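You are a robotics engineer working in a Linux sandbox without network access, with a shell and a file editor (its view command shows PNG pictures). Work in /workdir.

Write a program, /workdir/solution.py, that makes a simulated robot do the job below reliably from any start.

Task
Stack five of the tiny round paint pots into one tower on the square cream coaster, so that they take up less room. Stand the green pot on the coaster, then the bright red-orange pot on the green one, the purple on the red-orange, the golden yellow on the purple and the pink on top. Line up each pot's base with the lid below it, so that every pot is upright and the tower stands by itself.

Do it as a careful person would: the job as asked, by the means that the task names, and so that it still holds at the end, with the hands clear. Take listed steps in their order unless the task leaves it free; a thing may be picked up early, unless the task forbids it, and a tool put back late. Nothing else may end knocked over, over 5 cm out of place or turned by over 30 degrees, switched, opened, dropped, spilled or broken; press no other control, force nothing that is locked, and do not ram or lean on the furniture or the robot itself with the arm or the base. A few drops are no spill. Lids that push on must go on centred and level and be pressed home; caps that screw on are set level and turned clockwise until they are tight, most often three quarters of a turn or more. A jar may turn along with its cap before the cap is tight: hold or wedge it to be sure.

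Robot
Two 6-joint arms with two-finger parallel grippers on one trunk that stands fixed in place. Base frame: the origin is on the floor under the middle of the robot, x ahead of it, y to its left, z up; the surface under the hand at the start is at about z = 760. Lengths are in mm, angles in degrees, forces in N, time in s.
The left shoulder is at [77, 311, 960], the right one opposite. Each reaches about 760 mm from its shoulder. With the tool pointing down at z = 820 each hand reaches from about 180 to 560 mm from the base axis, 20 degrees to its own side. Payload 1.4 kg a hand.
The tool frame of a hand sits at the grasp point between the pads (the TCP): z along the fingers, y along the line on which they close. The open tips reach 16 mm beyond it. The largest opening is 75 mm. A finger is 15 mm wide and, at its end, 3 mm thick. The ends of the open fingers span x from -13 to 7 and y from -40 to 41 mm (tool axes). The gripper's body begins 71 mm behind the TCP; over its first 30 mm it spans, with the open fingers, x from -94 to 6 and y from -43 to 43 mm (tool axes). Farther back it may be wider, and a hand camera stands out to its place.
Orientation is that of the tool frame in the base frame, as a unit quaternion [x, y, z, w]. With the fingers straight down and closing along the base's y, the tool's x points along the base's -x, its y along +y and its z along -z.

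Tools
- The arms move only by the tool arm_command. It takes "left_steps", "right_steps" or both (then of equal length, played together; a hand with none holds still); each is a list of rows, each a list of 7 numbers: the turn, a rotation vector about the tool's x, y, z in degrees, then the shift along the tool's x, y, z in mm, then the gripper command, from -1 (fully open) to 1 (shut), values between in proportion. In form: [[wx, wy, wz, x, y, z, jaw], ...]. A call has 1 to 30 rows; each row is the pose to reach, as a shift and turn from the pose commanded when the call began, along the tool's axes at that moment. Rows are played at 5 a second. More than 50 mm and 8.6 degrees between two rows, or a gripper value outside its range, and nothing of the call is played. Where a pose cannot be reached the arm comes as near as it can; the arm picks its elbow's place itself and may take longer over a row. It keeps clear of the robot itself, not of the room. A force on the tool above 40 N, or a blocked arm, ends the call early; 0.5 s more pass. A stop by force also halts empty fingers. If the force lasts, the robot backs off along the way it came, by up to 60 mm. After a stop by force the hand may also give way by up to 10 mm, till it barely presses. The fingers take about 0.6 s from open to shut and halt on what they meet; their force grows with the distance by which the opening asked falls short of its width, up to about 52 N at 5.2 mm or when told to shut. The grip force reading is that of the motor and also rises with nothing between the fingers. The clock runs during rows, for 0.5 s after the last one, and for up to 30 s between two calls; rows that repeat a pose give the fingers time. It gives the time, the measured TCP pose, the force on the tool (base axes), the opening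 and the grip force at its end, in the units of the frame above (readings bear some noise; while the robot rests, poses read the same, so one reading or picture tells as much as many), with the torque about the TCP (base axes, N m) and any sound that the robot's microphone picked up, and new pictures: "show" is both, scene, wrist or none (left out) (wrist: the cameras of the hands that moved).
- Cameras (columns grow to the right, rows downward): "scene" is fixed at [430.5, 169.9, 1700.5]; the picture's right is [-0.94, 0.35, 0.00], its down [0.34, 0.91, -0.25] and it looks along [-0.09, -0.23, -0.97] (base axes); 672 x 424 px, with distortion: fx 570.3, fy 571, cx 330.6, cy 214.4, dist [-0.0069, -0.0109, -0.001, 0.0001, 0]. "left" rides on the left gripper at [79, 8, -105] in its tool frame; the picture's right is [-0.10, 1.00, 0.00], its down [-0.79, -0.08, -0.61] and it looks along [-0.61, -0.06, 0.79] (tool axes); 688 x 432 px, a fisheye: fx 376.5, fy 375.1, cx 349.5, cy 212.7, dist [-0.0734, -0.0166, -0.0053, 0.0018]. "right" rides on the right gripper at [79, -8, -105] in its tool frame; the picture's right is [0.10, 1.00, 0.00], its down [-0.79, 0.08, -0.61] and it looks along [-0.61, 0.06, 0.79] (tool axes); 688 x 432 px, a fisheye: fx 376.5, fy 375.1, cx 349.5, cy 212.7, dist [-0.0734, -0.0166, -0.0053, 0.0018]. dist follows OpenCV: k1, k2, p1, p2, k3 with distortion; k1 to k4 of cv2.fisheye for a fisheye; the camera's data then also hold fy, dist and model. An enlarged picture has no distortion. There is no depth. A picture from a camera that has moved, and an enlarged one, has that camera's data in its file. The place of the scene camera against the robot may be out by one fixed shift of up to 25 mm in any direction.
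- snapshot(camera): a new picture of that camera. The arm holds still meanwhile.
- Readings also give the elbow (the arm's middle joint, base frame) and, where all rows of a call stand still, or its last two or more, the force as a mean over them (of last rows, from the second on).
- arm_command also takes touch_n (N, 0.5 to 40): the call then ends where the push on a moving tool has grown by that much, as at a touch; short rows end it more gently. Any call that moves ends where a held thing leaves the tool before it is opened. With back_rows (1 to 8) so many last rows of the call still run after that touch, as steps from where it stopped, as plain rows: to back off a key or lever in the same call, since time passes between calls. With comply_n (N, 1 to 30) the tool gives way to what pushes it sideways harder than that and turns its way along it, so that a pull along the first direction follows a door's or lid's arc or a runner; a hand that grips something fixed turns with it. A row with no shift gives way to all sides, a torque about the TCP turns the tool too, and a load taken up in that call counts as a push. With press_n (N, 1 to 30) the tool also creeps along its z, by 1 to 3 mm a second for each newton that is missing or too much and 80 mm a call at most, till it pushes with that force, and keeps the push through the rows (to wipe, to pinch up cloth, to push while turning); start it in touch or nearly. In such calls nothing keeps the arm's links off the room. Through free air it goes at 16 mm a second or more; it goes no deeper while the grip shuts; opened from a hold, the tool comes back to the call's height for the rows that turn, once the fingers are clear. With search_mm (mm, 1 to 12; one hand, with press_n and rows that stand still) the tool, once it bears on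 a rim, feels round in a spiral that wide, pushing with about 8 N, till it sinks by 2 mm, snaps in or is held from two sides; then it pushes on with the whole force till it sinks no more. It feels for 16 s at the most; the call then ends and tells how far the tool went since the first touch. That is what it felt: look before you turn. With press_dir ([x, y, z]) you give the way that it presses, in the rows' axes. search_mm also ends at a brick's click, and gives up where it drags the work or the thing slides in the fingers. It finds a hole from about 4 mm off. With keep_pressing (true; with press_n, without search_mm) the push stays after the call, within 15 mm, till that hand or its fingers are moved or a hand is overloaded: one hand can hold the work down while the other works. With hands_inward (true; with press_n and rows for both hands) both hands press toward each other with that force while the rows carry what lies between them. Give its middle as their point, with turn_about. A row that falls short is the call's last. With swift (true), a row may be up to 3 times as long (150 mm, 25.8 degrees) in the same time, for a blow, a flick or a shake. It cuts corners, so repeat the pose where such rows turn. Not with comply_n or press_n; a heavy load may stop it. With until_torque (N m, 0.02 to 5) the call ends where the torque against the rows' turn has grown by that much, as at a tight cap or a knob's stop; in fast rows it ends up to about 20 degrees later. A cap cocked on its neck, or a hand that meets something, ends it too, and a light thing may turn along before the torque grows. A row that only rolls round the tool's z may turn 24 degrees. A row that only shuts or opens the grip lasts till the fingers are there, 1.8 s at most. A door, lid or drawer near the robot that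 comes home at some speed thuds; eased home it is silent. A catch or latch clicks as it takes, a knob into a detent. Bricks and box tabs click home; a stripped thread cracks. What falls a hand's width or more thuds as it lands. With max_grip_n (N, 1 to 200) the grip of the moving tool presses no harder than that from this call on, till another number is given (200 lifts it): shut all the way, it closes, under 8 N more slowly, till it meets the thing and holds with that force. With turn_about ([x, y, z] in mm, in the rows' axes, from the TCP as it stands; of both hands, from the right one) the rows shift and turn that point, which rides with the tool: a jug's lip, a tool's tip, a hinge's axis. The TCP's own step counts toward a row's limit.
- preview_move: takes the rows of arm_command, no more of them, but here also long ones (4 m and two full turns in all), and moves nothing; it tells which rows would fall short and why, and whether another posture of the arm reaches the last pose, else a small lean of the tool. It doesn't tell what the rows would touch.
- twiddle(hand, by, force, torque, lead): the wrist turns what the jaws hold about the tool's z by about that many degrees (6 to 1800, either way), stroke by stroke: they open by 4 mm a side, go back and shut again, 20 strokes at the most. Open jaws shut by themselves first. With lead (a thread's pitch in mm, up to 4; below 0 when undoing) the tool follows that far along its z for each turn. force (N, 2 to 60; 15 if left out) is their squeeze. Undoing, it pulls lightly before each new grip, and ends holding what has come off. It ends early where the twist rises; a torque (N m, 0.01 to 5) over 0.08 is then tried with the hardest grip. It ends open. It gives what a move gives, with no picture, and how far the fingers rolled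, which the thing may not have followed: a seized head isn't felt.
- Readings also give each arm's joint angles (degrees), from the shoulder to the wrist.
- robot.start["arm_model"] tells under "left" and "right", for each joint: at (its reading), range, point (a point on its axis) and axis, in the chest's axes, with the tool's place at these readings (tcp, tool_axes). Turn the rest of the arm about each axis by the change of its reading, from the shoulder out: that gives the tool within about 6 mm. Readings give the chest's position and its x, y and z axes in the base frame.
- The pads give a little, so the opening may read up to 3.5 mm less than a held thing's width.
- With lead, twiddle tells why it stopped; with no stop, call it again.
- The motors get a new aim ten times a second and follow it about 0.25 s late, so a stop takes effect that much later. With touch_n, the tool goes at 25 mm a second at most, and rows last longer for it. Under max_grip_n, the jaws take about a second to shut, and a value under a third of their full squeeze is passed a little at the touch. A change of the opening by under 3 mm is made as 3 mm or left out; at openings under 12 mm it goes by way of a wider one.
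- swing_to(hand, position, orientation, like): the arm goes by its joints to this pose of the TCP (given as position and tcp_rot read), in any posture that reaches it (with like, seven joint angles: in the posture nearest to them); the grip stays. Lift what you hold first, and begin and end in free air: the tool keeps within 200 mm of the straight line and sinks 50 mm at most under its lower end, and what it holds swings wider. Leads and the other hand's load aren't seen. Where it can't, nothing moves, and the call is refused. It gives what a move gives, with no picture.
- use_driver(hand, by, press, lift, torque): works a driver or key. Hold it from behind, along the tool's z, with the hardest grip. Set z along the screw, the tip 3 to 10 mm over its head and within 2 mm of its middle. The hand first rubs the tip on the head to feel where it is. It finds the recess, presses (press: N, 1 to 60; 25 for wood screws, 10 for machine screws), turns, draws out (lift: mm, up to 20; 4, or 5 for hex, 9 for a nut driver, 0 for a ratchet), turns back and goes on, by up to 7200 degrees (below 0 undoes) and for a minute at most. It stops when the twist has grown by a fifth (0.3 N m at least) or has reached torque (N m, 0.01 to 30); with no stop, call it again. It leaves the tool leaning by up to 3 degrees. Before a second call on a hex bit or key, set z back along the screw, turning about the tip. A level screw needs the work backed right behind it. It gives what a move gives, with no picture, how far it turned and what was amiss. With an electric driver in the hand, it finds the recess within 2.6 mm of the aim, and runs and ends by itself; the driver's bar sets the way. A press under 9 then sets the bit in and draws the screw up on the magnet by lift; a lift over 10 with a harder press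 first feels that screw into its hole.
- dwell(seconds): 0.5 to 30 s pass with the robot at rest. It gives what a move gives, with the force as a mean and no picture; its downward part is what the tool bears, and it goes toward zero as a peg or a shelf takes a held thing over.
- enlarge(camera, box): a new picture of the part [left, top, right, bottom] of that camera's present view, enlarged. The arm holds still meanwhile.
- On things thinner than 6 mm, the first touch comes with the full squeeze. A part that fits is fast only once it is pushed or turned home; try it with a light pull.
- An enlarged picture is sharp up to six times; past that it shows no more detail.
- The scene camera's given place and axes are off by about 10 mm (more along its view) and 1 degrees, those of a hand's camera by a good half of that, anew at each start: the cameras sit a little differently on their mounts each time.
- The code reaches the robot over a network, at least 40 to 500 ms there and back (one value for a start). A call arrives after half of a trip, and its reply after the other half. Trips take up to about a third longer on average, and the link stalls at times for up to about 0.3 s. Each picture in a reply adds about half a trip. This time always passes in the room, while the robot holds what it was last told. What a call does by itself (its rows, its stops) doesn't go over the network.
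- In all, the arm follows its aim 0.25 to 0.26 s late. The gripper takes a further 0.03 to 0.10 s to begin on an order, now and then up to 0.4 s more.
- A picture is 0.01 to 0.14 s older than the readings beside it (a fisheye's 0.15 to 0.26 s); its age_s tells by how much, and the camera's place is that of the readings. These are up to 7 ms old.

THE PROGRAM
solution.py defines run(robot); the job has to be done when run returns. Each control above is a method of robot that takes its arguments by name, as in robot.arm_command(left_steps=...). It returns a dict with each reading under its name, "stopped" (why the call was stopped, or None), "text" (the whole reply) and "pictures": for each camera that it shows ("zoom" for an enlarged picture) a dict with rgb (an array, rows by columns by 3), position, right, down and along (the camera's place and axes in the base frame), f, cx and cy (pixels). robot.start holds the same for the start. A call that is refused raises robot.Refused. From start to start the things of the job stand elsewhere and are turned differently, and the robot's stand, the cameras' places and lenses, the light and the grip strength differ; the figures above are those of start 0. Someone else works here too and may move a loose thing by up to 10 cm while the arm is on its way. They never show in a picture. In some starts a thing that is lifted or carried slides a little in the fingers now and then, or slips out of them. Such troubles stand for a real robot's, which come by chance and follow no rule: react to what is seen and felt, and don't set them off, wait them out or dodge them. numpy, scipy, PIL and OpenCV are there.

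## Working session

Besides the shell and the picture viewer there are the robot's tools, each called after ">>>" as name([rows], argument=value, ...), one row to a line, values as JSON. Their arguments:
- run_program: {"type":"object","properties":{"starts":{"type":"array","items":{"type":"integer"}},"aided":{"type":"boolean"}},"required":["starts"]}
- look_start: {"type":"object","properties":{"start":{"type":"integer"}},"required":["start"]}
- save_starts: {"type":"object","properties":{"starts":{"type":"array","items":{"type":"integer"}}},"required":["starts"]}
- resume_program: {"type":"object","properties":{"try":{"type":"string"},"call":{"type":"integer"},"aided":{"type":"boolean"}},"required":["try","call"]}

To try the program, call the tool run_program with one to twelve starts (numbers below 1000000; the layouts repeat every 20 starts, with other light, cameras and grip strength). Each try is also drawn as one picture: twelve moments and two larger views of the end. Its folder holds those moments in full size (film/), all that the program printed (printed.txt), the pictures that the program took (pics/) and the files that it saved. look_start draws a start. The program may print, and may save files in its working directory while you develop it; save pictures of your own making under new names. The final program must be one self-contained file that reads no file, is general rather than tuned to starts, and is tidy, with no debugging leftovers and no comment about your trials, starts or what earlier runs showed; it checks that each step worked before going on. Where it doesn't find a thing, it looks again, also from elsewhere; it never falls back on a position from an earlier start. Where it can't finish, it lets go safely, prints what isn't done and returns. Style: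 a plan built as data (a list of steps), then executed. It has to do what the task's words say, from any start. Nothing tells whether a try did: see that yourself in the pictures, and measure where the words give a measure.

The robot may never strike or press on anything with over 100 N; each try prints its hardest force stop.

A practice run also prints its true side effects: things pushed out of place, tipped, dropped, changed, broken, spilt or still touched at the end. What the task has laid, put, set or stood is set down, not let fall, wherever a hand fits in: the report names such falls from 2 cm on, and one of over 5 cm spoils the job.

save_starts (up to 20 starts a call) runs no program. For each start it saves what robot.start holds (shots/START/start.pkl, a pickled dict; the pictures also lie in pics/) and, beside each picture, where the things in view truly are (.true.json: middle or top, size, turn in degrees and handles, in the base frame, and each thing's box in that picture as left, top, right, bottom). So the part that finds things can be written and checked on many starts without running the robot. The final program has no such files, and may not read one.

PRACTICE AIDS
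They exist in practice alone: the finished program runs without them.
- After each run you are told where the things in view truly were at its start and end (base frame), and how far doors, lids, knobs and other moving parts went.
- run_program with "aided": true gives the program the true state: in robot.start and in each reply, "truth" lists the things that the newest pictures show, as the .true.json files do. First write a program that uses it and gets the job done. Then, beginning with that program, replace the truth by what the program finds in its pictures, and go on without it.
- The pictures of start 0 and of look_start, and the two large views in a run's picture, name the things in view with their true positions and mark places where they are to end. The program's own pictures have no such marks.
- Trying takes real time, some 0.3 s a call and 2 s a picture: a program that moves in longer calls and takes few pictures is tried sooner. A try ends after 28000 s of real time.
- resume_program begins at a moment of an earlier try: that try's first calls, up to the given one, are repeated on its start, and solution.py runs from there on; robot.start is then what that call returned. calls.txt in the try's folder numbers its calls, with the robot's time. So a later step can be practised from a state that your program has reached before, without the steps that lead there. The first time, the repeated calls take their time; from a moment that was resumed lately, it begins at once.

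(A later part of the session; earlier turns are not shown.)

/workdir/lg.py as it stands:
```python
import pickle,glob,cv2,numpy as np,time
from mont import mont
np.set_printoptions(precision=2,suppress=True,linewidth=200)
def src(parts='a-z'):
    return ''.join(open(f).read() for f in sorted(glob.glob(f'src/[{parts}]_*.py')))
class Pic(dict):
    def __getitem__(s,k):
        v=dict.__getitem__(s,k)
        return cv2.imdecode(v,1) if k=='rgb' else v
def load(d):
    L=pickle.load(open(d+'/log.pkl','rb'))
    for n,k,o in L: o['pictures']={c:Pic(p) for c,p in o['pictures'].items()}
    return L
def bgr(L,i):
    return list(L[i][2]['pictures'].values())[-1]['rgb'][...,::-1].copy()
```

```bash
cd /workdir; cat src/f_job.py; cat build.py devwrap.py
```

```text
class Table:
    """What is known to be where, and which poses of a hand that leaves room for."""

    def __init__(self):
        self.map = None
        self.open = self.clutter = np.zeros((0, 3))
        self.coaster = None
        self.pots = {}  # the lids of those whose place is known
        self.tower = []
        self.last_seen = {}  # where the others were
        self.shunned = []  # poses of a hand in which something went wrong

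    def top(self, level=None):
        """The point on which the pot of a level, or the next pot, is to stand."""
        below = self.tower[:level]
        return self.pots[below[-1]].centre + (POT_HEIGHT - RING_HEIGHT) * UP if below else self.coaster

    def stands_true(self, lid, level, slack=0.0):
        """Whether a pot stands square on what is below that level of the tower."""
        miss = lid.base - self.top(level)
        return np.hypot(*miss[:2]) < (3.0 if level else 10) + slack and abs(miss[2]) < 4

    def forget(self, name):
        self.last_seen[name] = self.pots.pop(name).centre

    def posts(self, without):
        return np.reshape([[*lid.centre + UP, 20] for name, lid in self.pots.items() if name not in without], (-1, 4))

    def rate(self, arm, places, axes, without):
        """How awkward each pose is: near a joint limit, near another thing or leaning far."""
        room = np.minimum(arm.solve(places, axes)[1], arm.solve(places + HOVER * UP, axes)[1])
        points = hand_points(RELEASE_OPENING)
        body = points[points[:, 2] < -40]
        near = self.clutter[np.linalg.norm(self.clutter[:, :2] - places[:, :2].mean(0), axis=1) < 150]
        tall = np.c_[near + CLUTTER_HEIGHT * UP, np.full(len(near), 15)]
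        gaps = np.c_[clearances(places, axes, points, self.posts(without)),
                     clearances(places, axes, body, np.array([[0, 0, TABLE_Z, np.inf]]))]
        tilt = np.degrees(np.arccos(-axes[:, 2, 2].clip(-1, 1)))
        cost = (0.1 * shortfall(room, 14) + 0.04 * shortfall(gaps, 28).sum(1)
                + 0.005 * shortfall(clearances(places, axes, points, np.array([[*self.coaster, 45]]))[:, 0], 20)
                + 0.06 * shortfall(clearances(places, axes, body[::2], tall).min(1, initial=99), 25)
                + 0.002 * tilt**2 + 0.05 * shortfall(-tilt, -34))
        for place, turned in self.shunned:
            cost += 6 * (np.linalg.norm((places - place)[:, :2], axis=1) < 30) * (np.sum(axes * turned, (1, 2)) > 2.8)
        return np.where((room > 1.5) & (gaps.min(1) > 2), cost, np.inf)

    def free_spots(self, near, without):
        """Places of open table with room round them, the nearest first."""
        things = np.r_[self.posts(without), [[*self.coaster, 60]]]
        room = (np.linalg.norm(self.open[:, None, :2] - things[:, :2], axis=-1) - things[:, 3]).min(1)
        spots = self.open[room > 45]
        return spots[np.argsort(np.linalg.norm(spots[:, :2] - near[:2], axis=1))]


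# ---------------------------------------------------------------- the job

class Job:
    """The steps that a plan is made of, and the looks and moves that they share."""

    LOOKOUTS = {"left": [((330, 60, 945), -20), ((350, 0, 935), -35), ((410, 50, 930), -45)],
                "right": [((330, -100, 945), 20), ((350, -30, 935), 0), ((420, -100, 930), 35), ((490, -90, 930), -10)]}

    def __init__(self, robot):
        self.robot = robot
        self.arms = [Arm(robot, side) for side in ("left", "right")]
        self.arm = None  # the one at work; the other is parked
        self.table = Table()
        self.scaled = False
        self.scene_turn = np.eye(3)
        self.axes = None  # how the hand is turned for the next pick or setting down
        self.held = None  # the lid of the held pot, in the tool frame
        self.held_name = None
        self.tries = Counter()

    def vary(self, what, choices):
        """The first choice at the first try, the next at the next."""
        self.tries[what] += 1
        return choices[(self.tries[what] - 1) % len(choices)]

    # -- looking

    def use(self, arm):
        if self.arm not in (None, arm):
            self.arm.park()
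        self.arm = arm

    def look(self):
        view = self.arm.picture()
        found = self.table.map.locate(view)
        dbg('look', found and len(found[0]))
        if found:
            self.arm.seen_at(view)
        return view

    def look_at(self, target, swing=0):
        """A view of a place from cruising height, with the arm at work if it is near enough."""
        if self.arm is None or apart(target, self.arm.base) > 680:
            self.use(min(self.arms, key=lambda arm: apart(target, arm.base)))
        self.arm.fly(*self.arm.viewpoint(target, swing))
        return self.look()

    def scene_views(self):
        self.use(None)
        whole = View(self.robot.snapshot(camera="scene")["pictures"]["scene"])
        wanted = whole.project(level_grid(WORK_AREA[0], (35, 31), 20, TABLE_Z)).reshape(-1, 2)
        boxes = [[left, top, left + 256, top + 160] for left in (208, 0, 416) for top in (132, 0, 264)]
        tiles = [View(self.robot.enlarge(camera="scene", box=box)["pictures"]["zoom"]) for box in boxes
                 if np.all((wanted > box[:2]) & (wanted < box[2:]), 1).sum() > 25]
        return whole, tiles

    def measure(self, view, expected, span, name=None, heights=()):
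        """A standing pot's lid, from a close-up round the place where it is expected."""
        if not view.holds(view.project(expected)):
            return None
        zoom = self.arm.close_up(view, view.box_round(expected, span + 16))
        lids = [lid for z in {expected[2], *heights} for lid in standing_lids(zoom, point(expected, z), span)]
        lid = best_lid(lid for lid in lids if name is None or lid_colour(zoom, lid) in (name, None))
        dbg('measure', name, lid and (lid.centre, lid.centre - expected, round(float(lid.quality), 2), lid_colour(zoom, lid)))
        return lid

    def follow(self, name, view, span, by_colour=False):
        """Measure a pot anew, or forget its place."""
        lid = self.measure(view, self.table.pots[name].centre, span, name if by_colour else None)
        if lid is None:
            self.table.forget(name)
            raise Trouble(f"the {name} pot is not where it was")
        self.table.pots[name] = lid
        return lid

    def follow_coaster(self, view):
        """Measure the coaster anew; whatever stands on it goes with it. False if it is not seen."""
        found = find_coaster(view, self.table.coaster, 120)
        dbg('coaster', found, self.table.coaster)
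        if found:
            moved, self.table.coaster = found[1] - self.table.coaster, found[1]
            for name in self.table.tower if np.linalg.norm(moved) > 6 else ():
                self.table.pots[name].centre += moved
        return found is not None

    def tower_top(self, view):
        """The lid and the level of the highest pot that stands over the coaster at its own level."""
        for level, name in reversed(list(enumerate(ORDER))):
            expected = self.table.coaster + (level * POT_HEIGHT + RING_HEIGHT) * UP
            lid = self.measure(view, expected, 18, name)
            if lid and abs(lid.centre[2] - expected[2]) < 4:
                return lid, level
        return None, 0

    def holding(self):
        return self.held is not None and 18 < self.arm.reading("grip_width") < 31

    def watch_held(self):
        """Look at the held pot, which may have slid; returns its lid in the map's frame and the views."""
        if not self.holding():
            raise Trouble(f"the {self.held_name} pot is not between the fingers")
        view = self.look()
        place, axes = self.arm.pose()
        lid = Lid(place + axes @ self.held.centre, axes @ self.held.normal)
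        zoom = self.arm.close_up(view, view.box_round(lid.centre - 7 * lid.normal, 33))
        lid = track_ring(zoom, lid, axes[:, 1])
        dbg('held', lid and ((lid.centre - place) @ axes, lid.normal @ axes, round(lean(lid.normal), 1), round(float(lid.quality), 2)), self.arm.reading("grip_width"))
        if lid:
            self.held = Lid((lid.centre - place) @ axes, lid.normal @ axes)
        return lid, view, zoom

    # -- choosing poses

    def choose_grip(self, name, target):
        """The arm and the turn of its hand that take a pot best, given where it is to be set down."""
        table, lid = self.table, self.table.pots[name]
        tilt, heading = np.meshgrid(np.arange(0, 51, 4.0), np.arange(-130, 131, 10.0), indexing="ij")
        axes = tool_axes(heading.ravel(), tilt.ravel())
        off_hinge = np.degrees(np.arccos(np.abs(axes[:, :, 1] @ lid.hinge).clip(0, 1)))
        below = [other for other in table.tower if apart(table.pots[other].centre, lid.centre) < 15]
        options = []
        for arm in self.arms:
            picking = table.rate(arm, lid.centre - axes @ GRIP_POINT, axes, [name, *below])
            placing = table.rate(arm, target + RING_HEIGHT * UP - axes @ GRIP_POINT, axes, [name, *table.tower])
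            cost = (picking + 0.01 * shortfall(off_hinge, 75)).reshape(tilt.shape)
            cost = (cost + np.minimum(placing.reshape(tilt.shape).min(1, keepdims=True), 200)).ravel()
            options.append((cost.min() + (arm is not self.arm), arm, cost.argmin()))
        cost, arm, best = min(options, key=lambda option: option[0])
        dbg('grip', name, [(round(c, 1), a.side, tilt.ravel()[i], heading.ravel()[i], round(off_hinge[i])) for c, a, i in options])
        if cost == np.inf:
            raise Trouble(f"no hand can take the {name} pot")
        return arm, axes[best]

    def levelled(self, axes):
        """The nearest way to hold the hand in which the held pot is upright."""
        return turn_onto(axes @ self.held.normal, UP) @ axes

    def over(self, target, axes, gap):
        """Where the hand is when the held pot's base is a gap above a target."""
        return target + gap * UP - axes @ self.held.base

    def choose_setting(self, target, without):
        """The cost and the turn of the hand that stand the held pot on a target best."""
        swing = np.arange(-180, 180, 10.0)
        axes = turn(np.outer(np.radians(swing), UP)) @ self.levelled(self.arm.pose()[1])
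        cost = self.table.rate(self.arm, self.over(target, axes, 0), axes, without) + 0.01 * np.abs(swing)
        dbg('setting', round(cost.min(), 1), swing[cost.argmin()])
        return cost.min(), axes[cost.argmin()]

    # -- moving a pot

    def ferry(self, place, axes):
        """Take the held pot across, no higher than the things on the way need."""
        places, turned = self.arm.route(self.arm.pose(), (place, axes), pace=15)
        points = np.r_[hand_points(30), [self.held.base]]
        posts = self.table.posts([]) + [0, 0, 0, 12]
        places[:, 2] = TABLE_Z + 32 - (turned @ self.held.base)[:, 2]
        for _ in range(30):
            places[:, 2] += 5 * (clearances(places, turned, points, posts).min(1, initial=99) < 18)
        heights = np.r_[self.arm.pose()[0][2], places[:, 2], place[2]]
        places[:, 2] = np.max([heights[:-2], heights[1:-1], heights[2:]], 0)
        self.arm.travel([*zip(places, turned), (place, axes)], pace=16)

    def lower_onto(self, target, tolerance, still_there=lambda view, zoom: True):
        """Bring the held pot's base down onto a point, lining it up on the way. False if that has gone."""
        gap, unseen = 14.0, 0
        for attempt in range(30):
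            self.axes = self.levelled(self.axes)
            self.arm.creep(self.held.base, target + gap * UP, self.axes, free=gap > 0)
            lid, view, zoom = self.watch_held()
            unseen += lid is None
            if unseen > 2:
                raise Trouble(f"the {self.held_name} pot cannot be made out in the fingers")
            if lid is None:
                continue
            miss = lid.base - target
            dbg('lower', gap, miss, self.arm.reading('wrist_force'))
            off = np.hypot(*miss[:2]) - tolerance - 0.06 * attempt
            if lean(lid.normal) > 9:
                gap = 14.0
            elif gap > 10:
                gap = 5.0 if off < 1.5 else gap
            elif gap > 0:
                if off < 0.3 and not still_there(view, zoom):
                    return False
                gap = -1.0 if off < 0.3 else gap
            elif off < 0 and (miss[2] < 0.8 or gap < -5):
                return True
            else:
                gap = gap - 1.5 if off < 0 else 5.0 if miss[2] < 2 else gap
        raise Trouble(f"the {self.held_name} pot could not be lined up")

    def release(self):
        place, axes = self.arm.pose()
        self.table.last_seen[self.held_name] = place + axes @ self.held.centre
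        self.arm.set_jaws(RELEASE_OPENING)
        self.held = None
        self.arm.rise()

    # -- steps

    def survey(self):
        """Map the table, learn how the cameras sit, and find the pots and the coaster."""
        for arm in self.arms:
            arm.park()
        self.arm, self.table, self.scaled = None, Table(), False
        table, aside = self.table, self.vary("survey", (0, 25, -25))
        whole, tiles = self.scene_views()
        table.map = TableMap(tiles)
        sightings, close_ups = [], []
        for arm in self.arms:
            self.use(arm)
            own = []
            for place, heading in self.LOOKOUTS[arm.side]:
                arm.fly(*arm.stance(np.add(place, (0, aside, 0)), heading + aside))
                view = arm.picture()
                matches = table.map.locate(view)
                own.append(arm.close_up(view, [200, 30, 500, 330]))
                if matches:
                    arm.seen_at(view)
                    sightings.append((view, *matches))
                    close_ups.append((arm, view, own[-1]))
            rays = finger_apexes(own)
            if rays is None or not arm.calibrate(rays):
                raise Trouble(f"the {arm.side} camera does not make out its fingertips")
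            dbg('mount', arm.side, arm.mount_place, len(sightings))
        if len(sightings) < 3:
            raise Trouble("the hand cameras do not recognise the table")
        self.scene_turn = scene_camera_turn(whole.place, sightings)
        for view in (whole, *tiles):
            view.axes = self.scene_turn @ view.axes
        table.map = TableMap(tiles)
        close_ups = [(arm, view, zoom) for arm, view, zoom in close_ups if table.map.locate(view)]
        for arm, view, zoom in close_ups:
            table.map.extend(view)
            arm.seen_at(view)
            zoom.place, zoom.axes = view.place, view.axes
        views = [whole, *(view for _, view, _ in close_ups)]
        coasters = [find_coaster(view, WORK_AREA.mean(0), 300) for view in views]
        dbg('coasters', [c and (round(c[0], 2), c[1]) for c in coasters])
        if not any(coasters):
            raise Trouble("the coaster is not to be seen")
        table.coaster = max(filter(None, coasters), key=lambda found: found[0])[1]
        table.open, clutter = table_layout(views)
        table.clutter = clutter[np.linalg.norm(clutter - table.coaster, axis=1) > 70]
        for name, lid in likely_lids([*tiles, *(zoom for _, _, zoom in close_ups)], 0.55):
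            table.pots.setdefault(name, lid)
        dbg('pots', {n: (l.centre[:2], round(l.quality, 2)) for n, l in table.pots.items()}, table.coaster)

    def glances(self, near):
        """Views that may show a missing pot: round where it was, then of the whole table."""
        yield self.look_at(near)
        yield self.look_at(near, self.vary("glance", (40, -40)))
        for _, lid in likely_lids(self.turned_scene(), 0.45):
            if all(apart(lid.centre, other.centre) > 20 for other in self.table.pots.values()):
                yield self.look_at(lid.centre)
        for arm in self.arms:
            self.use(arm)
            for place, heading in self.LOOKOUTS[arm.side]:
                arm.fly(*arm.stance(place, heading))
                yield self.look()

    def turned_scene(self):
        tiles = self.scene_views()[1]
        for view in tiles:
            view.axes = self.scene_turn @ view.axes
        return tiles

    def find(self, name):
        """Look for a pot whose place is not known."""
        if name in self.table.pots:
            return
        for view in self.glances(self.table.last_seen.get(name, self.table.coaster)):
            for guess in [lid for colour, lid in likely_lids([view], 0.42) if colour == name][:2]:
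                lid = self.measure(view, guess.centre, 22, name, [TABLE_Z + COASTER_HEIGHT + RING_HEIGHT])
                if lid:
                    self.table.pots[name] = lid
                    return
        raise Trouble(f"the {name} pot is not to be seen")

    def approach(self, name):
        """Hover over a pot with the fingers to both sides of its hinge."""
        for _ in range(3):
            expected = self.table.pots[name]
            arm, self.axes = self.choose_grip(name, self.table.top())
            self.use(arm)
            arm.fly(expected.centre - self.axes @ GRIP_POINT + HOVER * UP, self.axes)
            arm.set_jaws(PICK_OPENING, rows=2)
            view = self.look()
            lid = self.follow(name, view, 22, by_colour=True)
            factor = (view.place[2] - lid.base[2]) / (view.place[2] - TABLE_Z)
            if not self.scaled and abs(factor - 1) < 0.03:
                dbg('scale', factor)
                self.scaled = True
                self.table.map.rescale(factor, view.place)
                lid.centre[2] = TABLE_Z + RING_HEIGHT
                lid = self.follow(name, self.look(), 14)
            if apart(lid.centre, expected.centre) < 10 and abs(lid.hinge @ expected.hinge) > 0.95:
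                return

    def grip(self, name):
        """Go down round a pot's lid and close on it."""
        arm, lid = self.arm, self.table.pots[name]
        for height in (24, 18):
            arm.creep(GRIP_POINT, lid.centre + height * UP, self.axes)
        lid = self.follow(name, self.look(), 10)
        for attempt in range(10):
            arm.creep(GRIP_POINT, lid.centre, self.axes)
            lid = self.follow(name, self.look(), 8)
            place, axes = arm.pose()
            inside = (lid.centre - place) @ axes
            dbg('descend', GRIP_POINT - inside)
            if np.all(np.abs(inside - GRIP_POINT) < np.array([2.0, 1.3, 2.0]) * (1 + 0.1 * attempt)):
                break
        else:
            raise Trouble(f"the fingers do not get round the {name} pot")
        del self.table.pots[name]
        self.held, self.held_name = Lid(inside * [1, 0, 1], UP @ axes), name
        arm.set_jaws(0, rows=8, max_grip_n=GRIP_FORCE)
        if self.watch_held()[0] is None or np.linalg.norm(self.held.centre - GRIP_POINT) > 7:
            self.release()
            raise Trouble(f"the {name} pot is not well between the fingers")

    def carry(self, name):
        """Bring the held pot to just above the tower, and measure its top from there."""
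        table = self.table
        for height, aside in ((32, 0), (32, 0), (50, 12), (42, -12)):
            target = table.top()
            cost, self.axes = self.choose_setting(target, table.tower)
            if cost == np.inf:
                raise Trouble(f"the {name} pot cannot be stacked from this grip")
            ahead = unit(-self.axes[:, 0] * [1, 1, 0]) * 18 * self.axes[2, 2]**8
            self.ferry(self.over(target, self.axes, height) + ahead + aside * self.axes[:, 1], self.axes)
            view = self.watch_held()[1]
            if table.tower:
                lid = self.measure(view, table.pots[table.tower[-1]].centre, 14)
                if lid and table.stands_true(lid, len(table.tower) - 1, slack=2):
                    table.pots[table.tower[-1]] = lid
                    return
            elif self.follow_coaster(view) and apart(table.coaster, target) < 10:
                return
        raise Trouble("the tower or the coaster is not where it was")

    def stack(self, name):
        """Set the held pot on the tower and let go."""
        table = self.table

        def still_there(view, zoom):
            if table.tower:
                lid = fit_ring(zoom, table.pots[table.tower[-1]], plane_axes(UP))
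                dbg('below', lid and (round(float(lid.quality), 2), lid.centre - table.top()))
                return lid is not None and lid.quality > 0.22
            found = find_coaster(view, table.coaster, 120)
            dbg('below', found)
            return found is not None and apart(found[1], table.coaster) < 8

        if not self.lower_onto(table.top(), 1.0 if table.tower else 2.0, still_there):
            self.carry(name)
            self.lower_onto(table.top(), 1.0)
        self.release()

    def check(self, name):
        """See that the pot stands square on the one below."""
        table = self.table
        lid = self.measure(self.look(), table.top() + RING_HEIGHT * UP, 14)
        dbg('CHECK', name, lid and lid.base - table.top())
        if lid is None or not table.stands_true(lid, len(table.tower)):
            raise Trouble(f"the {name} pot is not seen to stand true")
        table.pots[name] = lid
        table.tower.append(name)

    def let_go(self):
        """Set a held pot down on open table, and lift the open hand."""
        if self.holding():
            spots = self.table.free_spots(self.arm.pose()[0], [])[:160:8]
            settings = [(*self.choose_setting(spot, []), spot) for spot in spots]
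            _, self.axes, spot = min(settings, key=lambda setting: setting[0] + 0.03 * apart(setting[2], spots[0]))
            self.ferry(self.over(spot, self.axes, 25), self.axes)
            for gap in (12, 3, -2):
                self.watch_held()
                self.axes = self.levelled(self.axes)
                self.arm.creep(self.held.base, spot + gap * UP, self.axes, free=gap > 0)
            self.release()
        elif self.arm:
            if self.held:
                self.table.last_seen[self.held_name], self.held = point(self.arm.pose()[0], TABLE_Z), None
            self.arm.rise(25)
            self.arm.set_jaws(FULL_OPENING)

    def inspect(self):
        """Find out how much of the tower stands."""
        table, top = self.table, None
        for swing in (0, 35, -35):
            view = self.look_at(table.coaster + 10 * len(table.tower) * UP, swing)
            if self.follow_coaster(view):
                top = self.tower_top(view)
                if top[0]:
                    break
        if top is None:
            raise Trouble("the coaster is not where it was")
        lid, level = top
        for name in table.tower[level:]:
            table.forget(name)
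        for height, name in enumerate(ORDER[:level]):
            if name not in table.tower:
                table.pots[name] = Lid(lid.centre + (height - level) * POT_HEIGHT * UP, UP, lid.hinge)
        table.tower = list(ORDER[:level])
        if lid:
            table.pots[ORDER[level]] = lid
            if table.stands_true(lid, level):
                table.tower.append(ORDER[level])
        dbg('tower', table.tower)

    def clear(self):
        """Take the hands away."""
        self.use(None)


# ---------------------------------------------------------------- the plan

PER_POT = ("find", "approach", "grip", "carry", "stack", "check")
RECOVERY = {**dict.fromkeys(["survey", "find", "inspect"], ["survey", "inspect"]),
            **dict.fromkeys(["carry", "stack", "check", "let_go"], ["let_go", "inspect"]),
            "approach": [], "grip": ["let_go"], "clear": []}
GIVING_UP = [("let_go",), ("clear",)]
MOST_SETBACKS = 20


def make_plan(opening):
    """The steps, each with the pot that it is for, if any."""
    return ([(action,) for action in opening]
            + [(action, name) for name in ORDER for action in PER_POT] + [("clear",)])


def run(robot):
    job = Job(robot)
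    plan, setbacks = make_plan(["survey"]), 0
    while plan:
        action, *pots = plan.pop(0)
        if any(name in job.table.tower for name in pots):
            continue
        dbg('STEP', action, pots)
        try:
            getattr(job, action)(*pots)
        except (Trouble, robot.Refused) as trouble:
            dbg('TROUBLE', trouble)
            print(f"Setback at '{action}': {trouble}.")
            setbacks += 1
            if job.arm:
                job.table.shunned.append(job.arm.pose())
            if setbacks <= MOST_SETBACKS:
                plan = make_plan(RECOVERY[action]) if setbacks < MOST_SETBACKS else list(GIVING_UP)
    left = ORDER[len(job.table.tower):]
    print(f"Not done: still to be stacked: {', '.join(left)}." if left else "The five pots stand in one tower.")
import sys,glob
parts=sys.argv[1]; extra=sys.argv[2:]
s=''.join(open(f).read() for f in sorted(glob.glob(f'src/[{parts}]_*.py')))
for e in extra: s+='\n\n'+open(e).read()
open('solution.py','w').write(s)
compile(s,'solution.py','exec')
print(len(s.splitlines()),'lines')


# ---- dev recorder
import pickle as _pk, time as _time, traceback as _tb, builtins as _bi
_real_run = run
_DBG = []
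def dbg(*a):
    with open('dbg.txt', 'a') as f:
        with np.printoptions(precision=2, suppress=True, linewidth=220):
            _bi.print(f'[{len(_DBG) - 1}]', *a, file=f)
class _Rec:
    def __init__(s, r):
        s._r = r; s.Refused = r.Refused; s.start = r.start; s._keep('start', {}, r.start)
    def _keep(s, n, k, o):
        o = dict(o)
        o['pictures'] = {c: {**p, 'rgb': cv2.imencode('.png', np.asarray(p['rgb']), [cv2.IMWRITE_PNG_COMPRESSION, 1])[1]} for c, p in o.get('pictures', {}).items()}
        _DBG.append((n, k, o))
    def __getattr__(s, n):
        f = getattr(s._r, n)
        def g(**k):
            o = f(**k); s._keep(n, k, o); return o
        return g
def run(robot):
    try:
        _real_run(_Rec(robot))
    except Exception:
        dbg(_tb.format_exc()); raise
    finally:
        _pk.dump(_DBG, open('log.pkl', 'wb')); _pk.dump(_VIS, open('vis.pkl', 'wb'))
_VIS = []
def _pack(v):
    return dict(place=v.place.copy(), axes=v.axes.copy())
def _lid(l):
    return l and dict(centre=l.centre.copy(), normal=l.normal.copy(), hinge=l.hinge, quality=l.quality)
def _hook():
    me, wh = Job.measure, Job.watch_held
    def common(s):
        return dict(i=len(_DBG) - 1, pose=s.arm.pose(), side=s.arm.side, tower=list(s.table.tower), top=s.table.top().copy(), width=s.arm.reading('grip_width'))
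    def measure(s, view, expected, span, name=None, heights=()):
        n = len(_DBG); r = me(s, view, expected, span, name, heights)
        if len(_DBG) > n: _VIS.append(dict(kind='measure', name=name, expected=expected.copy(), span=span, view=_pack(view), result=_lid(r), **common(s)))
        return r
    def watch_held(s):
        before = _lid(s.held); r = wh(s)
        _VIS.append(dict(kind='held', name=s.held_name, before=before, view=_pack(r[1]), result=_lid(r[0]), **common(s)))
        return r
    Job.measure, Job.watch_held = measure, watch_held
_hook()
```

```bash
cd /workdir; ls runs; ls runs/015; cat d.sh; grep -h "\] grip" runs/01[2-5]/*/dbg.txt | head -60; cat exp/r1.py; cat exp/vz.py
```

```text
002_start0
003_start10
003_start16
003_start2
003_start3
004_start1
004_start4
005_start0
006_start5
006_start6
007_start5
008_start5
009_start5
010_start0
010_start5
011_start7
012_start0
013_start0
013_start10
013_start4
013_start6
014_start1
014_start10
014_start3
014_start4
014_start6
014_start7
015_start22
015_start24
015_start28
015_start29
015_start3
015_start31
015_start6
015_start7
016_start22
017_start22
#!/bin/bash
# d.sh RUNGLOB [extra exclude regex]
grep -v -E "look|notice${2:+|$2}" runs/$1/dbg.txt | sed 's/array//g; s/np.float64//g; s/  */ /g' | cut -c1-200
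from f1 import *
L=load('runs/015_start24'); st=L[0][2]
print({k:v for k,v in st['arm_model']['right'].items()})
K=Kinematics(st,'right'); K.limits[0,2]=np.radians(2)
b=K.points[0]; print(b)
for tilt in (30,40,46,50,54,58,62,70):
    r=np.arange(600,780,1.0); A=tool_axes(25,tilt); d=np.array([np.cos(np.radians(25)),np.sin(np.radians(25)),0])
    P=point(b,779.7)+r[:,None]*d-A@GRIP_POINT
    J,room=K.inverse(P,np.tile(A,(len(r),1,1))); e=np.degrees(J[:,2]); ok=np.linalg.norm(K.forward(J)[0]-P,axis=1)<0.5
    print(tilt,[ (m,r[ok&(e>=m)].max()) for m in (36,25,18,12,6)],'low',(P[0]+hand_points(46)@A.T)[:,2].min().round()-760,np.degrees(J[ok][-1]).round())
print(apart((709,0),b),apart((709,0),Kinematics(st,'left').points[0]))
D=pickle.load(open('tmp/calls.pkl','rb'))
Z={}
for d,C in D.items():
    for a,c in zip(C,C[1:]):
        if a['side']==c['side'] and np.abs(c['J']-c['a0']).max()<1e-3: Z.setdefault((len(c['J']),c['jaw']>0.9),[]).append(c['p']-a['p'])
for k,v in Z.items():
    v=np.array(v); print(k,len(v),'lat',np.percentile(np.hypot(v[:,0],v[:,1]),[50,90,100]),'z',np.percentile(v[:,2],[0,10,50,90,100]))
import sys,os,pickle,glob,types
sys.path.insert(0,'/workdir'); os.chdir('/workdir')
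from lg import *
m=types.ModuleType('sol'); sys.modules['sol']=m; m.dbg=lambda *a:None
exec(src('a-f'),m.__dict__)
from sol import *
def view(d):
    v=View.__new__(View); v.__dict__.update(d); v.rgb=cv2.imdecode(d['rgb'],1); return v
def items(g='tmp/vis_*.pkl'):
    return [x for f in sorted(glob.glob(g)) for x in pickle.load(open(f,'rb'))]ls: cannot access 'runs/015': No such file or directory
grep: runs/01[2-5]/*/dbg.txt: No such file or directory
```

```bash
cd /workdir; python3 - <<'E'
import pickle,numpy as np
s=pickle.load(open('shots/0/start.pkl','rb'))
print(s['arm_model']['right'])
E
cat exp/a1.py; cat tr.py
```

```text
{'at': [24.74, 26.5, 0.0, 82.12, 71.08, 89.61, 24.62], 'range': [[-148.0, 173.0], [-88.0, 118.0], [0.0, 0.0], [2.0, 175.0], [-88.0, 88.0], [2.0, 178.0], [-118.0, 118.0]], 'point': [[60.0, -300.0, -40.9], [78.2, -291.6, 0.0], [78.2, -291.6, 0.0], [185.2, -242.3, 236.3], [413.4, -137.1, 214.9], [449.6, -120.5, 141.1], [413.8, -136.7, 105.6]], 'axis': [[0.0, 0.0, 1.0], [-0.4185, 0.9082, 0.0], [0.0, 0.0, 0.0], [-0.4185, 0.9082, 0.0], [-0.4185, 0.9082, 0.0], [-0.9082, -0.4185, -0.0051], [0.0017, 0.0083, -1.0]], 'slides': [False, False, False, False, False, False, False], 'tcp': [370.1, -135.7, -25.5], 'tool_axes': [[-1.0, -0.0021, -0.0018], [-0.0021, 1.0, 0.0083], [0.0017, 0.0083, -1.0]]}
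from vz import *
N={'green':'green','orange':'red-orange','purple':'purple','yellow':'yellow','pink':'pink'}
def truth(L,i):
    return {N[t['name'].split()[0]]:np.array(t['centre']) for t in L[i][2].get('truth',[]) if t['name'].endswith('paint pot') and t['name'].split()[0] in N}
for d in sorted(glob.glob('runs/'+sys.argv[1])):
    L=load(d); V=pickle.load(open(d+'/vis.pkl','rb')); print(d)
    for k,x in enumerate(V):
        if x['kind']=='held' and k+1<len(V) and V[k+1]['kind']=='measure' and V[k+1]['span']==14 and V[k+1]['i']-x['i']>2 and V[k+1]['result']:
            p,A=x['pose']; y=V[k+1]
            j=k
            while not(V[j]['kind']=='measure' and V[j]['span']==8): j-=1
            g=V[j]; pre=(g['result']['centre']-g['pose'][0])@g['pose'][1]
            first=V[j+1]['result']; first=first and (first['centre']-V[j+1]['pose'][0])@V[j+1]['pose'][1]
            last=(x['result']['centre']-p)@A
            f=unit(-A[:,0]*[1,1,0]); B=np.array([f,np.cross(UP,f),UP])
            T=truth(L,y['i']); tr=T[x['name']]-T[x['tower'][-1]] if x['tower'] and x['tower'][-1] in T else np.full(3,np.nan)
            base=x['result']['centre']-RING_HEIGHT*x['result']['normal']
            print(f"{x['i']:3} {x['name'][:6]:6} {x['side'][0]} tilt {lean(-A[:,2]):2.0f} pre",pre.round(1),'last',last.round(1),f"q {x['result']['quality']:.2f} lean {lean(x['result']['normal']):.1f} miss",(B@(base-x['top'])).round(1),'chk',(B@(y['result']['centre']-x['top']-19.7*UP)).round(1),'true',(B@tr)[:2].round(1))
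import sys
from lg import *
for d in sorted(glob.glob(f'runs/{sys.argv[1]}')):
    L=load(d); last={}; print(d)
    for i,(n,k,o) in enumerate(L):
        for t in o.get('truth') or []:
            if 'size' not in t: continue
            c=np.array(t['centre']); key=t['name']
            if key in ('lid','wooden bead'): continue
            if key in last and (np.linalg.norm(c-last[key][1])>float(sys.argv[2]) or abs(t['tilt']-last[key][2])>8):
                q=[x[2] for x in L[:i+1] if 'left_position' in x[2]][-1]; hands=[np.round(q[s+'_position']) for s in ('left','right')]
                near=min(hands,key=lambda h:np.linalg.norm(h-c))
                if np.linalg.norm(near-c)>35 or len(sys.argv)>3: print(' ',last[key][0],'->',i,key,last[key][1],c,'yaw',t['yaw'],'tilt',t['tilt'],'hand',near)
            last[key]=(i,c,t['tilt'])
```

```bash
cd /workdir; grep -h "\] grip" runs/01[4-5]_*/dbg.txt | sed 's/np.float64//g' | cut -c1-150 | head -70; grep -h "scale" runs/01[2-5]_*/dbg.txt; ./d.sh 015_start22 | head -70
```

```text
[32] grip green [((1.7), 'left', (0.0), (-50.0), 85), ((0.5), 'right', (0.0), (-50.0), 85)]
[66] grip red-orange [((14.8), 'left', (40.0), (-40.0), 85), ((5.0), 'right', (24.0), (-20.0), 65)]
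[79] grip red-orange [((13.8), 'left', (40.0), (-40.0), 88), ((7.2), 'right', (32.0), (-20.0), 68)]
[161] grip purple [((2.0), 'left', (16.0), (-120.0), 78), ((1.6), 'right', (20.0), (40.0), 82)]
[165] grip purple [((2.0), 'left', (16.0), (-30.0), 78), ((6.0), 'right', (28.0), (-10.0), 58)]
[206] grip yellow [((1.0), 'left', (16.0), (-60.0), 75), ((1.0), 'right', (0.0), (130.0), 85)]
[239] grip pink [((11.0), 'left', (40.0), (-40.0), 85), ((0.0), 'right', (0.0), (130.0), 85)]
[31] grip green [((1.5), 'left', (0.0), (-40.0), 85), ((0.5), 'right', (0.0), (-40.0), 85)]
[71] grip red-orange [((6.9), 'left', (36.0), (-50.0), 82), ((0.7), 'right', (0.0), (130.0), 82)]
[105] grip purple [((2.0), 'left', (16.0), (-30.0), 78), ((0.1), 'right', (4.0), (130.0), 82)]
[143] grip yellow [((2.6), 'left', (20.0), (-40.0), 85), ((0.6), 'right', (12.0), (120.0), 75)]
[175] grip pink [((5.7), 'left', (32.0), (-50.0), 88), ((4.3), 'right', (32.0), (-30.0), 72)]
[36] grip green [((2.0), 'left', (0.0), (-50.0), 79), ((10.8), 'right', (32.0), (0.0), 51)]
[83] grip red-orange [((10.0), 'left', (36.0), (-30.0), 75), ((20.4), 'right', (40.0), (0.0), 45)]
[91] grip red-orange [((13.6), 'left', (40.0), (-30.0), 78), ((18.5), 'right', (40.0), (0.0), 48)]
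[168] grip purple [((1.6), 'left', (20.0), (-40.0), 88), ((25.4), 'right', (40.0), (10.0), 38)]
[175] grip purple [((1.6), 'left', (20.0), (-40.0), 88), ((25.4), 'right', (40.0), (10.0), 38)]
[188] grip purple [((1.6), 'left', (20.0), (-40.0), 88), ((25.3), 'right', (40.0), (10.0), 38)]
[201] grip purple [((1.6), 'left', (20.0), (-40.0), 88), ((25.2), 'right', (40.0), (10.0), 38)]
[214] grip purple [((1.6), 'left', (20.0), (-40.0), 88), ((25.4), 'right', (40.0), (10.0), 38)]
[227] grip purple [((1.6), 'left', (20.0), (-40.0), 88), ((25.4), 'right', (40.0), (10.0), 38)]
[34] grip green [((2.1), 'left', (0.0), (-40.0), 85), ((7.4), 'right', (32.0), (110.0), 65)]
[69] grip red-orange [((21.4), 'left', (44.0), (-40.0), 85), ((18.2), 'right', (36.0), (0.0), 45)]
[122] grip red-orange [((1.7), 'left', (12.0), (-50.0), 76), ((0.6), 'right', (12.0), (-20.0), 74)]
[162] grip purple [((2.0), 'left', (16.0), (-110.0), 80), ((4.5), 'right', (32.0), (40.0), 70)]
[169] grip purple [((1.0), 'left', (16.0), (-60.0), 78), ((26.0), 'right', (40.0), (0.0), 42)]
[199] grip yellow [((1.0), 'left', (16.0), (-30.0), 75), ((2.0), 'right', (16.0), (-30.0), 75)]
[229] grip pink [((21.7), 'left', (44.0), (-10.0), 55), ((10.7), 'right', (36.0), (-10.0), 55)]
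[259] grip pink [((inf), 'left', (0.0), (-130.0), 37), ((10.0), 'right', (40.0), (10.0), 77)]
[32] grip green [((6.0), 'left', (32.0), (-50.0), 82), ((4.0), 'right', (28.0), (-40.0), 88)]
[81] grip red-orange [((47.7), 'left', (48.0), (-30.0), 72), ((9.5), 'right', (32.0), (-20.0), 62)]
[124] grip purple [((6.6), 'left', (36.0), (-40.0), 88), ((5.9), 'right', (32.0), (-20.0), 68)]
[144] grip purple [((6.6), 'left', (36.0), (-40.0), 88), ((6.1), 'right', (36.0), (-20.0), 68)]
[166] grip purple [((6.6), 'left', (36.0), (-40.0), 88), ((6.1), 'right', (36.0), (-20.0), 68)]
[196] grip yellow [((6.6), 'left', (36.0), (-40.0), 82), ((4.1), 'right', (32.0), (-50.0), 88)]
[257] grip pink [((33.6), 'left', (48.0), (-40.0), 88), ((4.2), 'right', (32.0), (-60.0), 72)]
[34] grip green [((3.2), 'left', (16.0), (-30.0), 87), ((2.4), 'right', (20.0), (-20.0), 77)]
[76] grip red-orange [((11.1), 'left', (36.0), (-40.0), 88), ((6.8), 'right', (32.0), (-20.0), 68)]
[83] grip red-orange [((inf), 'left', (0.0), (-130.0), 2), ((46.0), 'right', (36.0), (-10.0), 58)]
[138] grip purple [((2.6), 'left', (20.0), (-40.0), 88), ((8.5), 'right', (36.0), (-10.0), 58)]
[176] grip yellow [((2.3), 'left', (24.0), (-60.0), 75), ((2.0), 'right', (16.0), (-60.0), 75)]
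[212] grip pink [((20.6), 'left', (36.0), (-40.0), 85), ((16.0), 'right', (32.0), (-40.0), 85)]
[33] grip green [((4.1), 'left', (24.0), (-60.0), 75), ((3.5), 'right', (24.0), (-30.0), 75)]
[40] grip green [((44.3), 'left', (24.0), (-100.0), 35), ((41.8), 'right', (32.0), (80.0), 35)]
[73] grip red-orange [((12.6), 'left', (40.0), (-50.0), 88), ((9.3), 'right', (36.0), (-30.0), 72)]
[119] grip purple [((4.1), 'left', (28.0), (-50.0), 82), ((7.0), 'right', (32.0), (-10.0), 58)]
[182] grip yellow [((3.2), 'left', (28.0), (-60.0), 75), ((4.1), 'right', (28.0), (120.0), 75)]
[213] grip pink [((6.7), 'left', (36.0), (-40.0), 88), ((4.4), 'right', (28.0), (-60.0), 72)]
[37] grip green [((1.7), 'left', (0.0), (-50.0), 79), ((8.0), 'right', (32.0), (110.0), 59)]
[42] grip green [((0.6), 'left', (0.0), (-30.0), 75), ((6.9), 'right', (32.0), (110.0), 65)]
[126] grip green [((3.4), 'left', (12.0), (30.0), 72), ((4.3), 'right', (12.0), (40.0), 82)]
[133] grip green [((4.2), 'left', (16.0), (-110.0), 68), ((6.1), 'right', (24.0), (60.0), 78)]
[139] grip green [((3.2), 'left', (12.0), (-50.0), 82), ((3.2), 'right', (0.0), (-50.0), 82)]
[146] grip green [((5.5), 'left', (20.0), (-110.0), 71), ((5.1), 'right', (24.0), (60.0), 81)]
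[189] grip red-orange [((19.2), 'left', (40.0), (-40.0), 88), ((17.5), 'right', (36.0), (0.0), 48)]
[196] grip red-orange [((inf), 'left', (0.0), (-130.0), 4), ((inf), 'right', (0.0), (-130.0), 4)]
[196] grip red-orange [((inf), 'left', (0.0), (-130.0), 4), ((inf), 'right', (0.0), (-130.0), 4)]
[196] grip red-orange [((inf), 'left', (0.0), (-130.0), 4), ((inf), 'right', (0.0), (-130.0), 4)]
[196] grip red-orange [((inf), 'left', (0.0), (-130.0), 4), ((inf), 'right', (0.0), (-130.0), 4)]
[196] grip red-orange [((inf), 'left', (0.0), (-130.0), 4), ((inf), 'right', (0.0), (-130.0), 4)]
[196] grip red-orange [((inf), 'left', (0.0), (-130.0), 4), ((inf), 'right', (0.0), (-130.0), 4)]
[196] grip red-orange [((inf), 'left', (0.0), (-130.0), 4), ((inf), 'right', (0.0), (-130.0), 4)]
[196] grip red-orange [((inf), 'left', (0.0), (-130.0), 4), ((inf), 'right', (0.0), (-130.0), 4)]
[196] grip red-orange [((inf), 'left', (0.0), (-130.0), 4), ((inf), 'right', (0.0), (-130.0), 4)]
[196] grip red-orange [((inf), 'left', (0.0), (-130.0), 4), ((inf), 'right', (0.0), (-130.0), 4)]
[196] grip red-orange [((inf), 'left', (0.0), (-130.0), 4), ((inf), 'right', (0.0), (-130.0), 4)]
[196] grip red-orange [((inf), 'left', (0.0), (-130.0), 4), ((inf), 'right', (0.0), (-130.0), 4)]
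[196] grip red-orange [((inf), 'left', (0.0), (-130.0), 4), ((inf), 'right', (0.0), (-130.0), 4)]
[196] grip red-orange [((inf), 'left', (0.0), (-130.0), 4), ((inf), 'right', (0.0), (-130.0), 4)]
[196] grip red-orange [((inf), 'left', (0.0), (-130.0), 4), ((inf), 'right', (0.0), (-130.0), 4)]
[35] scale 0.9850472197869476
[45] scale 0.9837928290455034
[33] scale 1.0144428262898013
[38] scale 1.0019094641326183
[44] scale 1.0142265731760145
[36] scale 0.9974289467537375
[35] scale 1.015523940830947
[41] scale 1.0129485308232864
[39] scale 1.0021923132498032
[36] scale 1.0154114271782744
[38] scale 1.0050782716491757
[44] scale 1.0134483367485252
[137] scale 0.9834736460914874
[38] scale 1.0211333052484917
[38] scale 1.004152180172024
[41] scale 1.0115192642293132
[38] scale 0.9984170289493035
[36] scale 1.0144873180562561
[38] scale 1.004341370337409
[0] STEP survey []
[20] mount left [ 84.39 8.25 -105.55] 3
[33] mount right [ 74.73 -8.39 -98.84] 7
[33] coasters [(0.56, ([549., -8., 768.])), (0.64, ([548., -7., 768.])), (0.25, ([ 627., -274., 768.])), (0.41, ([548., -7., 768.])), (0.63, ([548., -8., 768.])), (0.62, ([548., -8., 768.])), (0.61, (
[33] pots {'yellow': (([376.37, 9.95]), 0.87), 'red-orange': (([591.51, -65.79]), 0.86), 'pink': (([ 536.41, -121.46]), 0.8), 'purple': (([487.14, 79.84]), 0.72), 'green': (([403.37, 93.45]), 0.66)} [
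[33] STEP find ['green']
[33] STEP approach ['green']
[33] grip green [((4.1), 'left', (24.0), (-60.0), 75), ((3.5), 'right', (24.0), (-30.0), 75)]
[37] measure green None
[37] TROUBLE the green pot is not where it was
[37] STEP find ['green']
[40] measure green (([466.83, 52.81, 776.58]), ([ 3.12, 2.24, -3.12]), 0.82, 'green')
[40] STEP approach ['green']
[40] grip green [((44.3), 'left', (24.0), (-100.0), 35), ((41.8), 'right', (32.0), (80.0), 35)]
[44] measure green (([464.62, 52.61, 778.14]), ([-2.21, -0.2 , 1.56]), 0.8, 'green')
[44] scale 1.0134483367485252
[46] measure None (([464.66, 52.65, 779.6 ]), ([ 0.04, 0.04, -0.1 ]), 0.8, 'green')
[46] STEP grip ['green']
[50] measure None (([464.61, 52.39, 779.62]), ([-0.05, -0.26, 0.02]), 0.85, 'green')
[53] measure None (([464.65, 52.53, 779.5 ]), ([ 0.04, 0.14, -0.11]), 0.7, 'green')
[53] descend [ 1.85 0.69 -0.56]
[56] held (([-2.71, 1.55, 8.39]), ([-0.53, 0. , -0.85]), 0.3, 0.73) 27.2
[56] STEP carry ['green']
[56] setting 3.5 -80.0
[60] held (([-2.75, 1.5 , 8.32]), ([-0.52, 0. , -0.86]), 0.7, 0.75) 27.2
[60] coaster (0.5973939334651914, ([549., -7., 768.])) [548. -7. 768.]
[60] STEP stack ['green']
[63] held (([-2.77, 1.58, 8.3 ]), ([-0.52, -0. , -0.86]), 0.4, 0.67) 27.2
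[63] lower 14.0 [-0.61 -1.3 12.07] [-4.5, -3.0, -0.1]
[66] held (([-2.73, 1.56, 8.36]), ([-0.52, -0. , -0.85]), 0.4, 0.71) 27.2
[66] lower 5.0 [ 1.07 -0.8 6.7 ] [-1.2, -0.3, 0.5]
[66] below (0.32204351308459706, ([549., -7., 768.]))
[69] held (([-2.71, 1.52, 8.4 ]), ([-0.53, 0. , -0.85]), 0.2, 0.68) 27.2
[69] lower -1.0 [ 1.25 -1.33 -0.11] [-1.2, -0.9, 1.1]
[71] STEP check ['green']
[73] measure None (([549.5 , -8.29, 787.17]), ([ 0.5 , -1.29, -0.53]), 0.72, 'green')
[73] CHECK green [ 0.5 -1.29 -0.53]
[73] STEP find ['red-orange']
[73] STEP approach ['red-orange']
[73] grip red-orange [((12.6), 'left', (40.0), (-50.0), 88), ((9.3), 'right', (36.0), (-30.0), 72)]
[77] measure red-orange (([593.95, -65.43, 779.48]), ([ 2.44, 0.36, -0.22]), 0.8, 'red-orange')
[77] STEP grip ['red-orange']
[81] measure None (([593.93, -65.28, 779.73]), ([-0.02, 0.15, 0.25]), 0.77, 'red-orange')
[84] measure None (([594.2 , -65.76, 779.29]), ([ 0.26, -0.48, -0.44]), 0.71, 'red-orange')
[84] descend [ 1.28 -1.12 1.13]
[87] held (([-1.69, 0.17, 7.08]), ([-0.58, -0. , -0.81]), 0.4, 0.64) 24.4
[87] STEP carry ['red-orange']
[87] setting 2.8 10.0
[90] held (([-1.77, 0.11, 6.96]), ([-0.57, -0.01, -0.82]), 1.4, 0.62) 24.4
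[91] measure None (([549.51, -8.45, 787.25]), ([ 0.02, -0.15, 0.08]), 0.7, 'green')
[91] STEP stack ['red-orange']
[94] held (([-1.77, 0.15, 6.95]), ([-0.57, -0.01, -0.82]), 0.1, 0.63) 24.4
[94] lower 14.0 [ 1.27 -2.55 16.43] [-3.1, -3.6, 0.1]
[97] held (([-1.77, 0.13, 6.96]), ([-0.57, -0. , -0.82]), 0.6, 0.66) 24.4
[97] lower 14.0 [ 0.21 -0.86 13.59] [-6.1, -3.6, 0.2]
[100] held (([-1.77, 0.15, 6.96]), ([-0.57, -0.01, -0.82]), 0.3, 0.64) 24.4
[100] lower 5.0 [0.25 0.13 4.66] [-3.9, -3.3, 0.2]
[100] below (0.55, ([ 0.16, -0. , -0.3 ]))
[103] held (([-1.77, 0.14, 6.96]), ([-0.57, -0. , -0.82]), 0.4, 0.63) 24.4
[103] lower -1.0 [1.97 1.57 0.21] [-0.2, 0.4, -1.0]
[106] held (([-1.77, 0.12, 6.97]), ([-0.57, -0. , -0.82]), 0.2, 0.65) 24.4
[106] lower 5.0 [1.84 1.39 4.8 ] [-6.0, -4.4, -0.6]
[109] held (([-1.77, 0.17, 6.96]), ([-0.57, -0.01, -0.82]), 0.5, 0.64) 24.4
[109] lower 5.0 [-1.69 0.17 -0.09] [8.7, 6.4, -0.3]
[112] held (([-1.77, 0.07, 6.96]), ([-0.57, 0. , -0.82]), 0.2, 0.64) 24.4
[112] lower 5.0 [-0.39 0.33 6.95] [4.7, 5.0, -0.7]
[112] below (0.59, ([ 0.1 , 0.06, -0.3 ]))
[115] held (([-1.77, 0.15, 6.96]), ([-0.57, -0. , -0.82]), 0.5, 0.65) 24.4
[115] lower -1.0 [ 0.78 -0.28 -0.16] [8.8, 8.4, 0.9]
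[117] STEP check ['red-orange']
```

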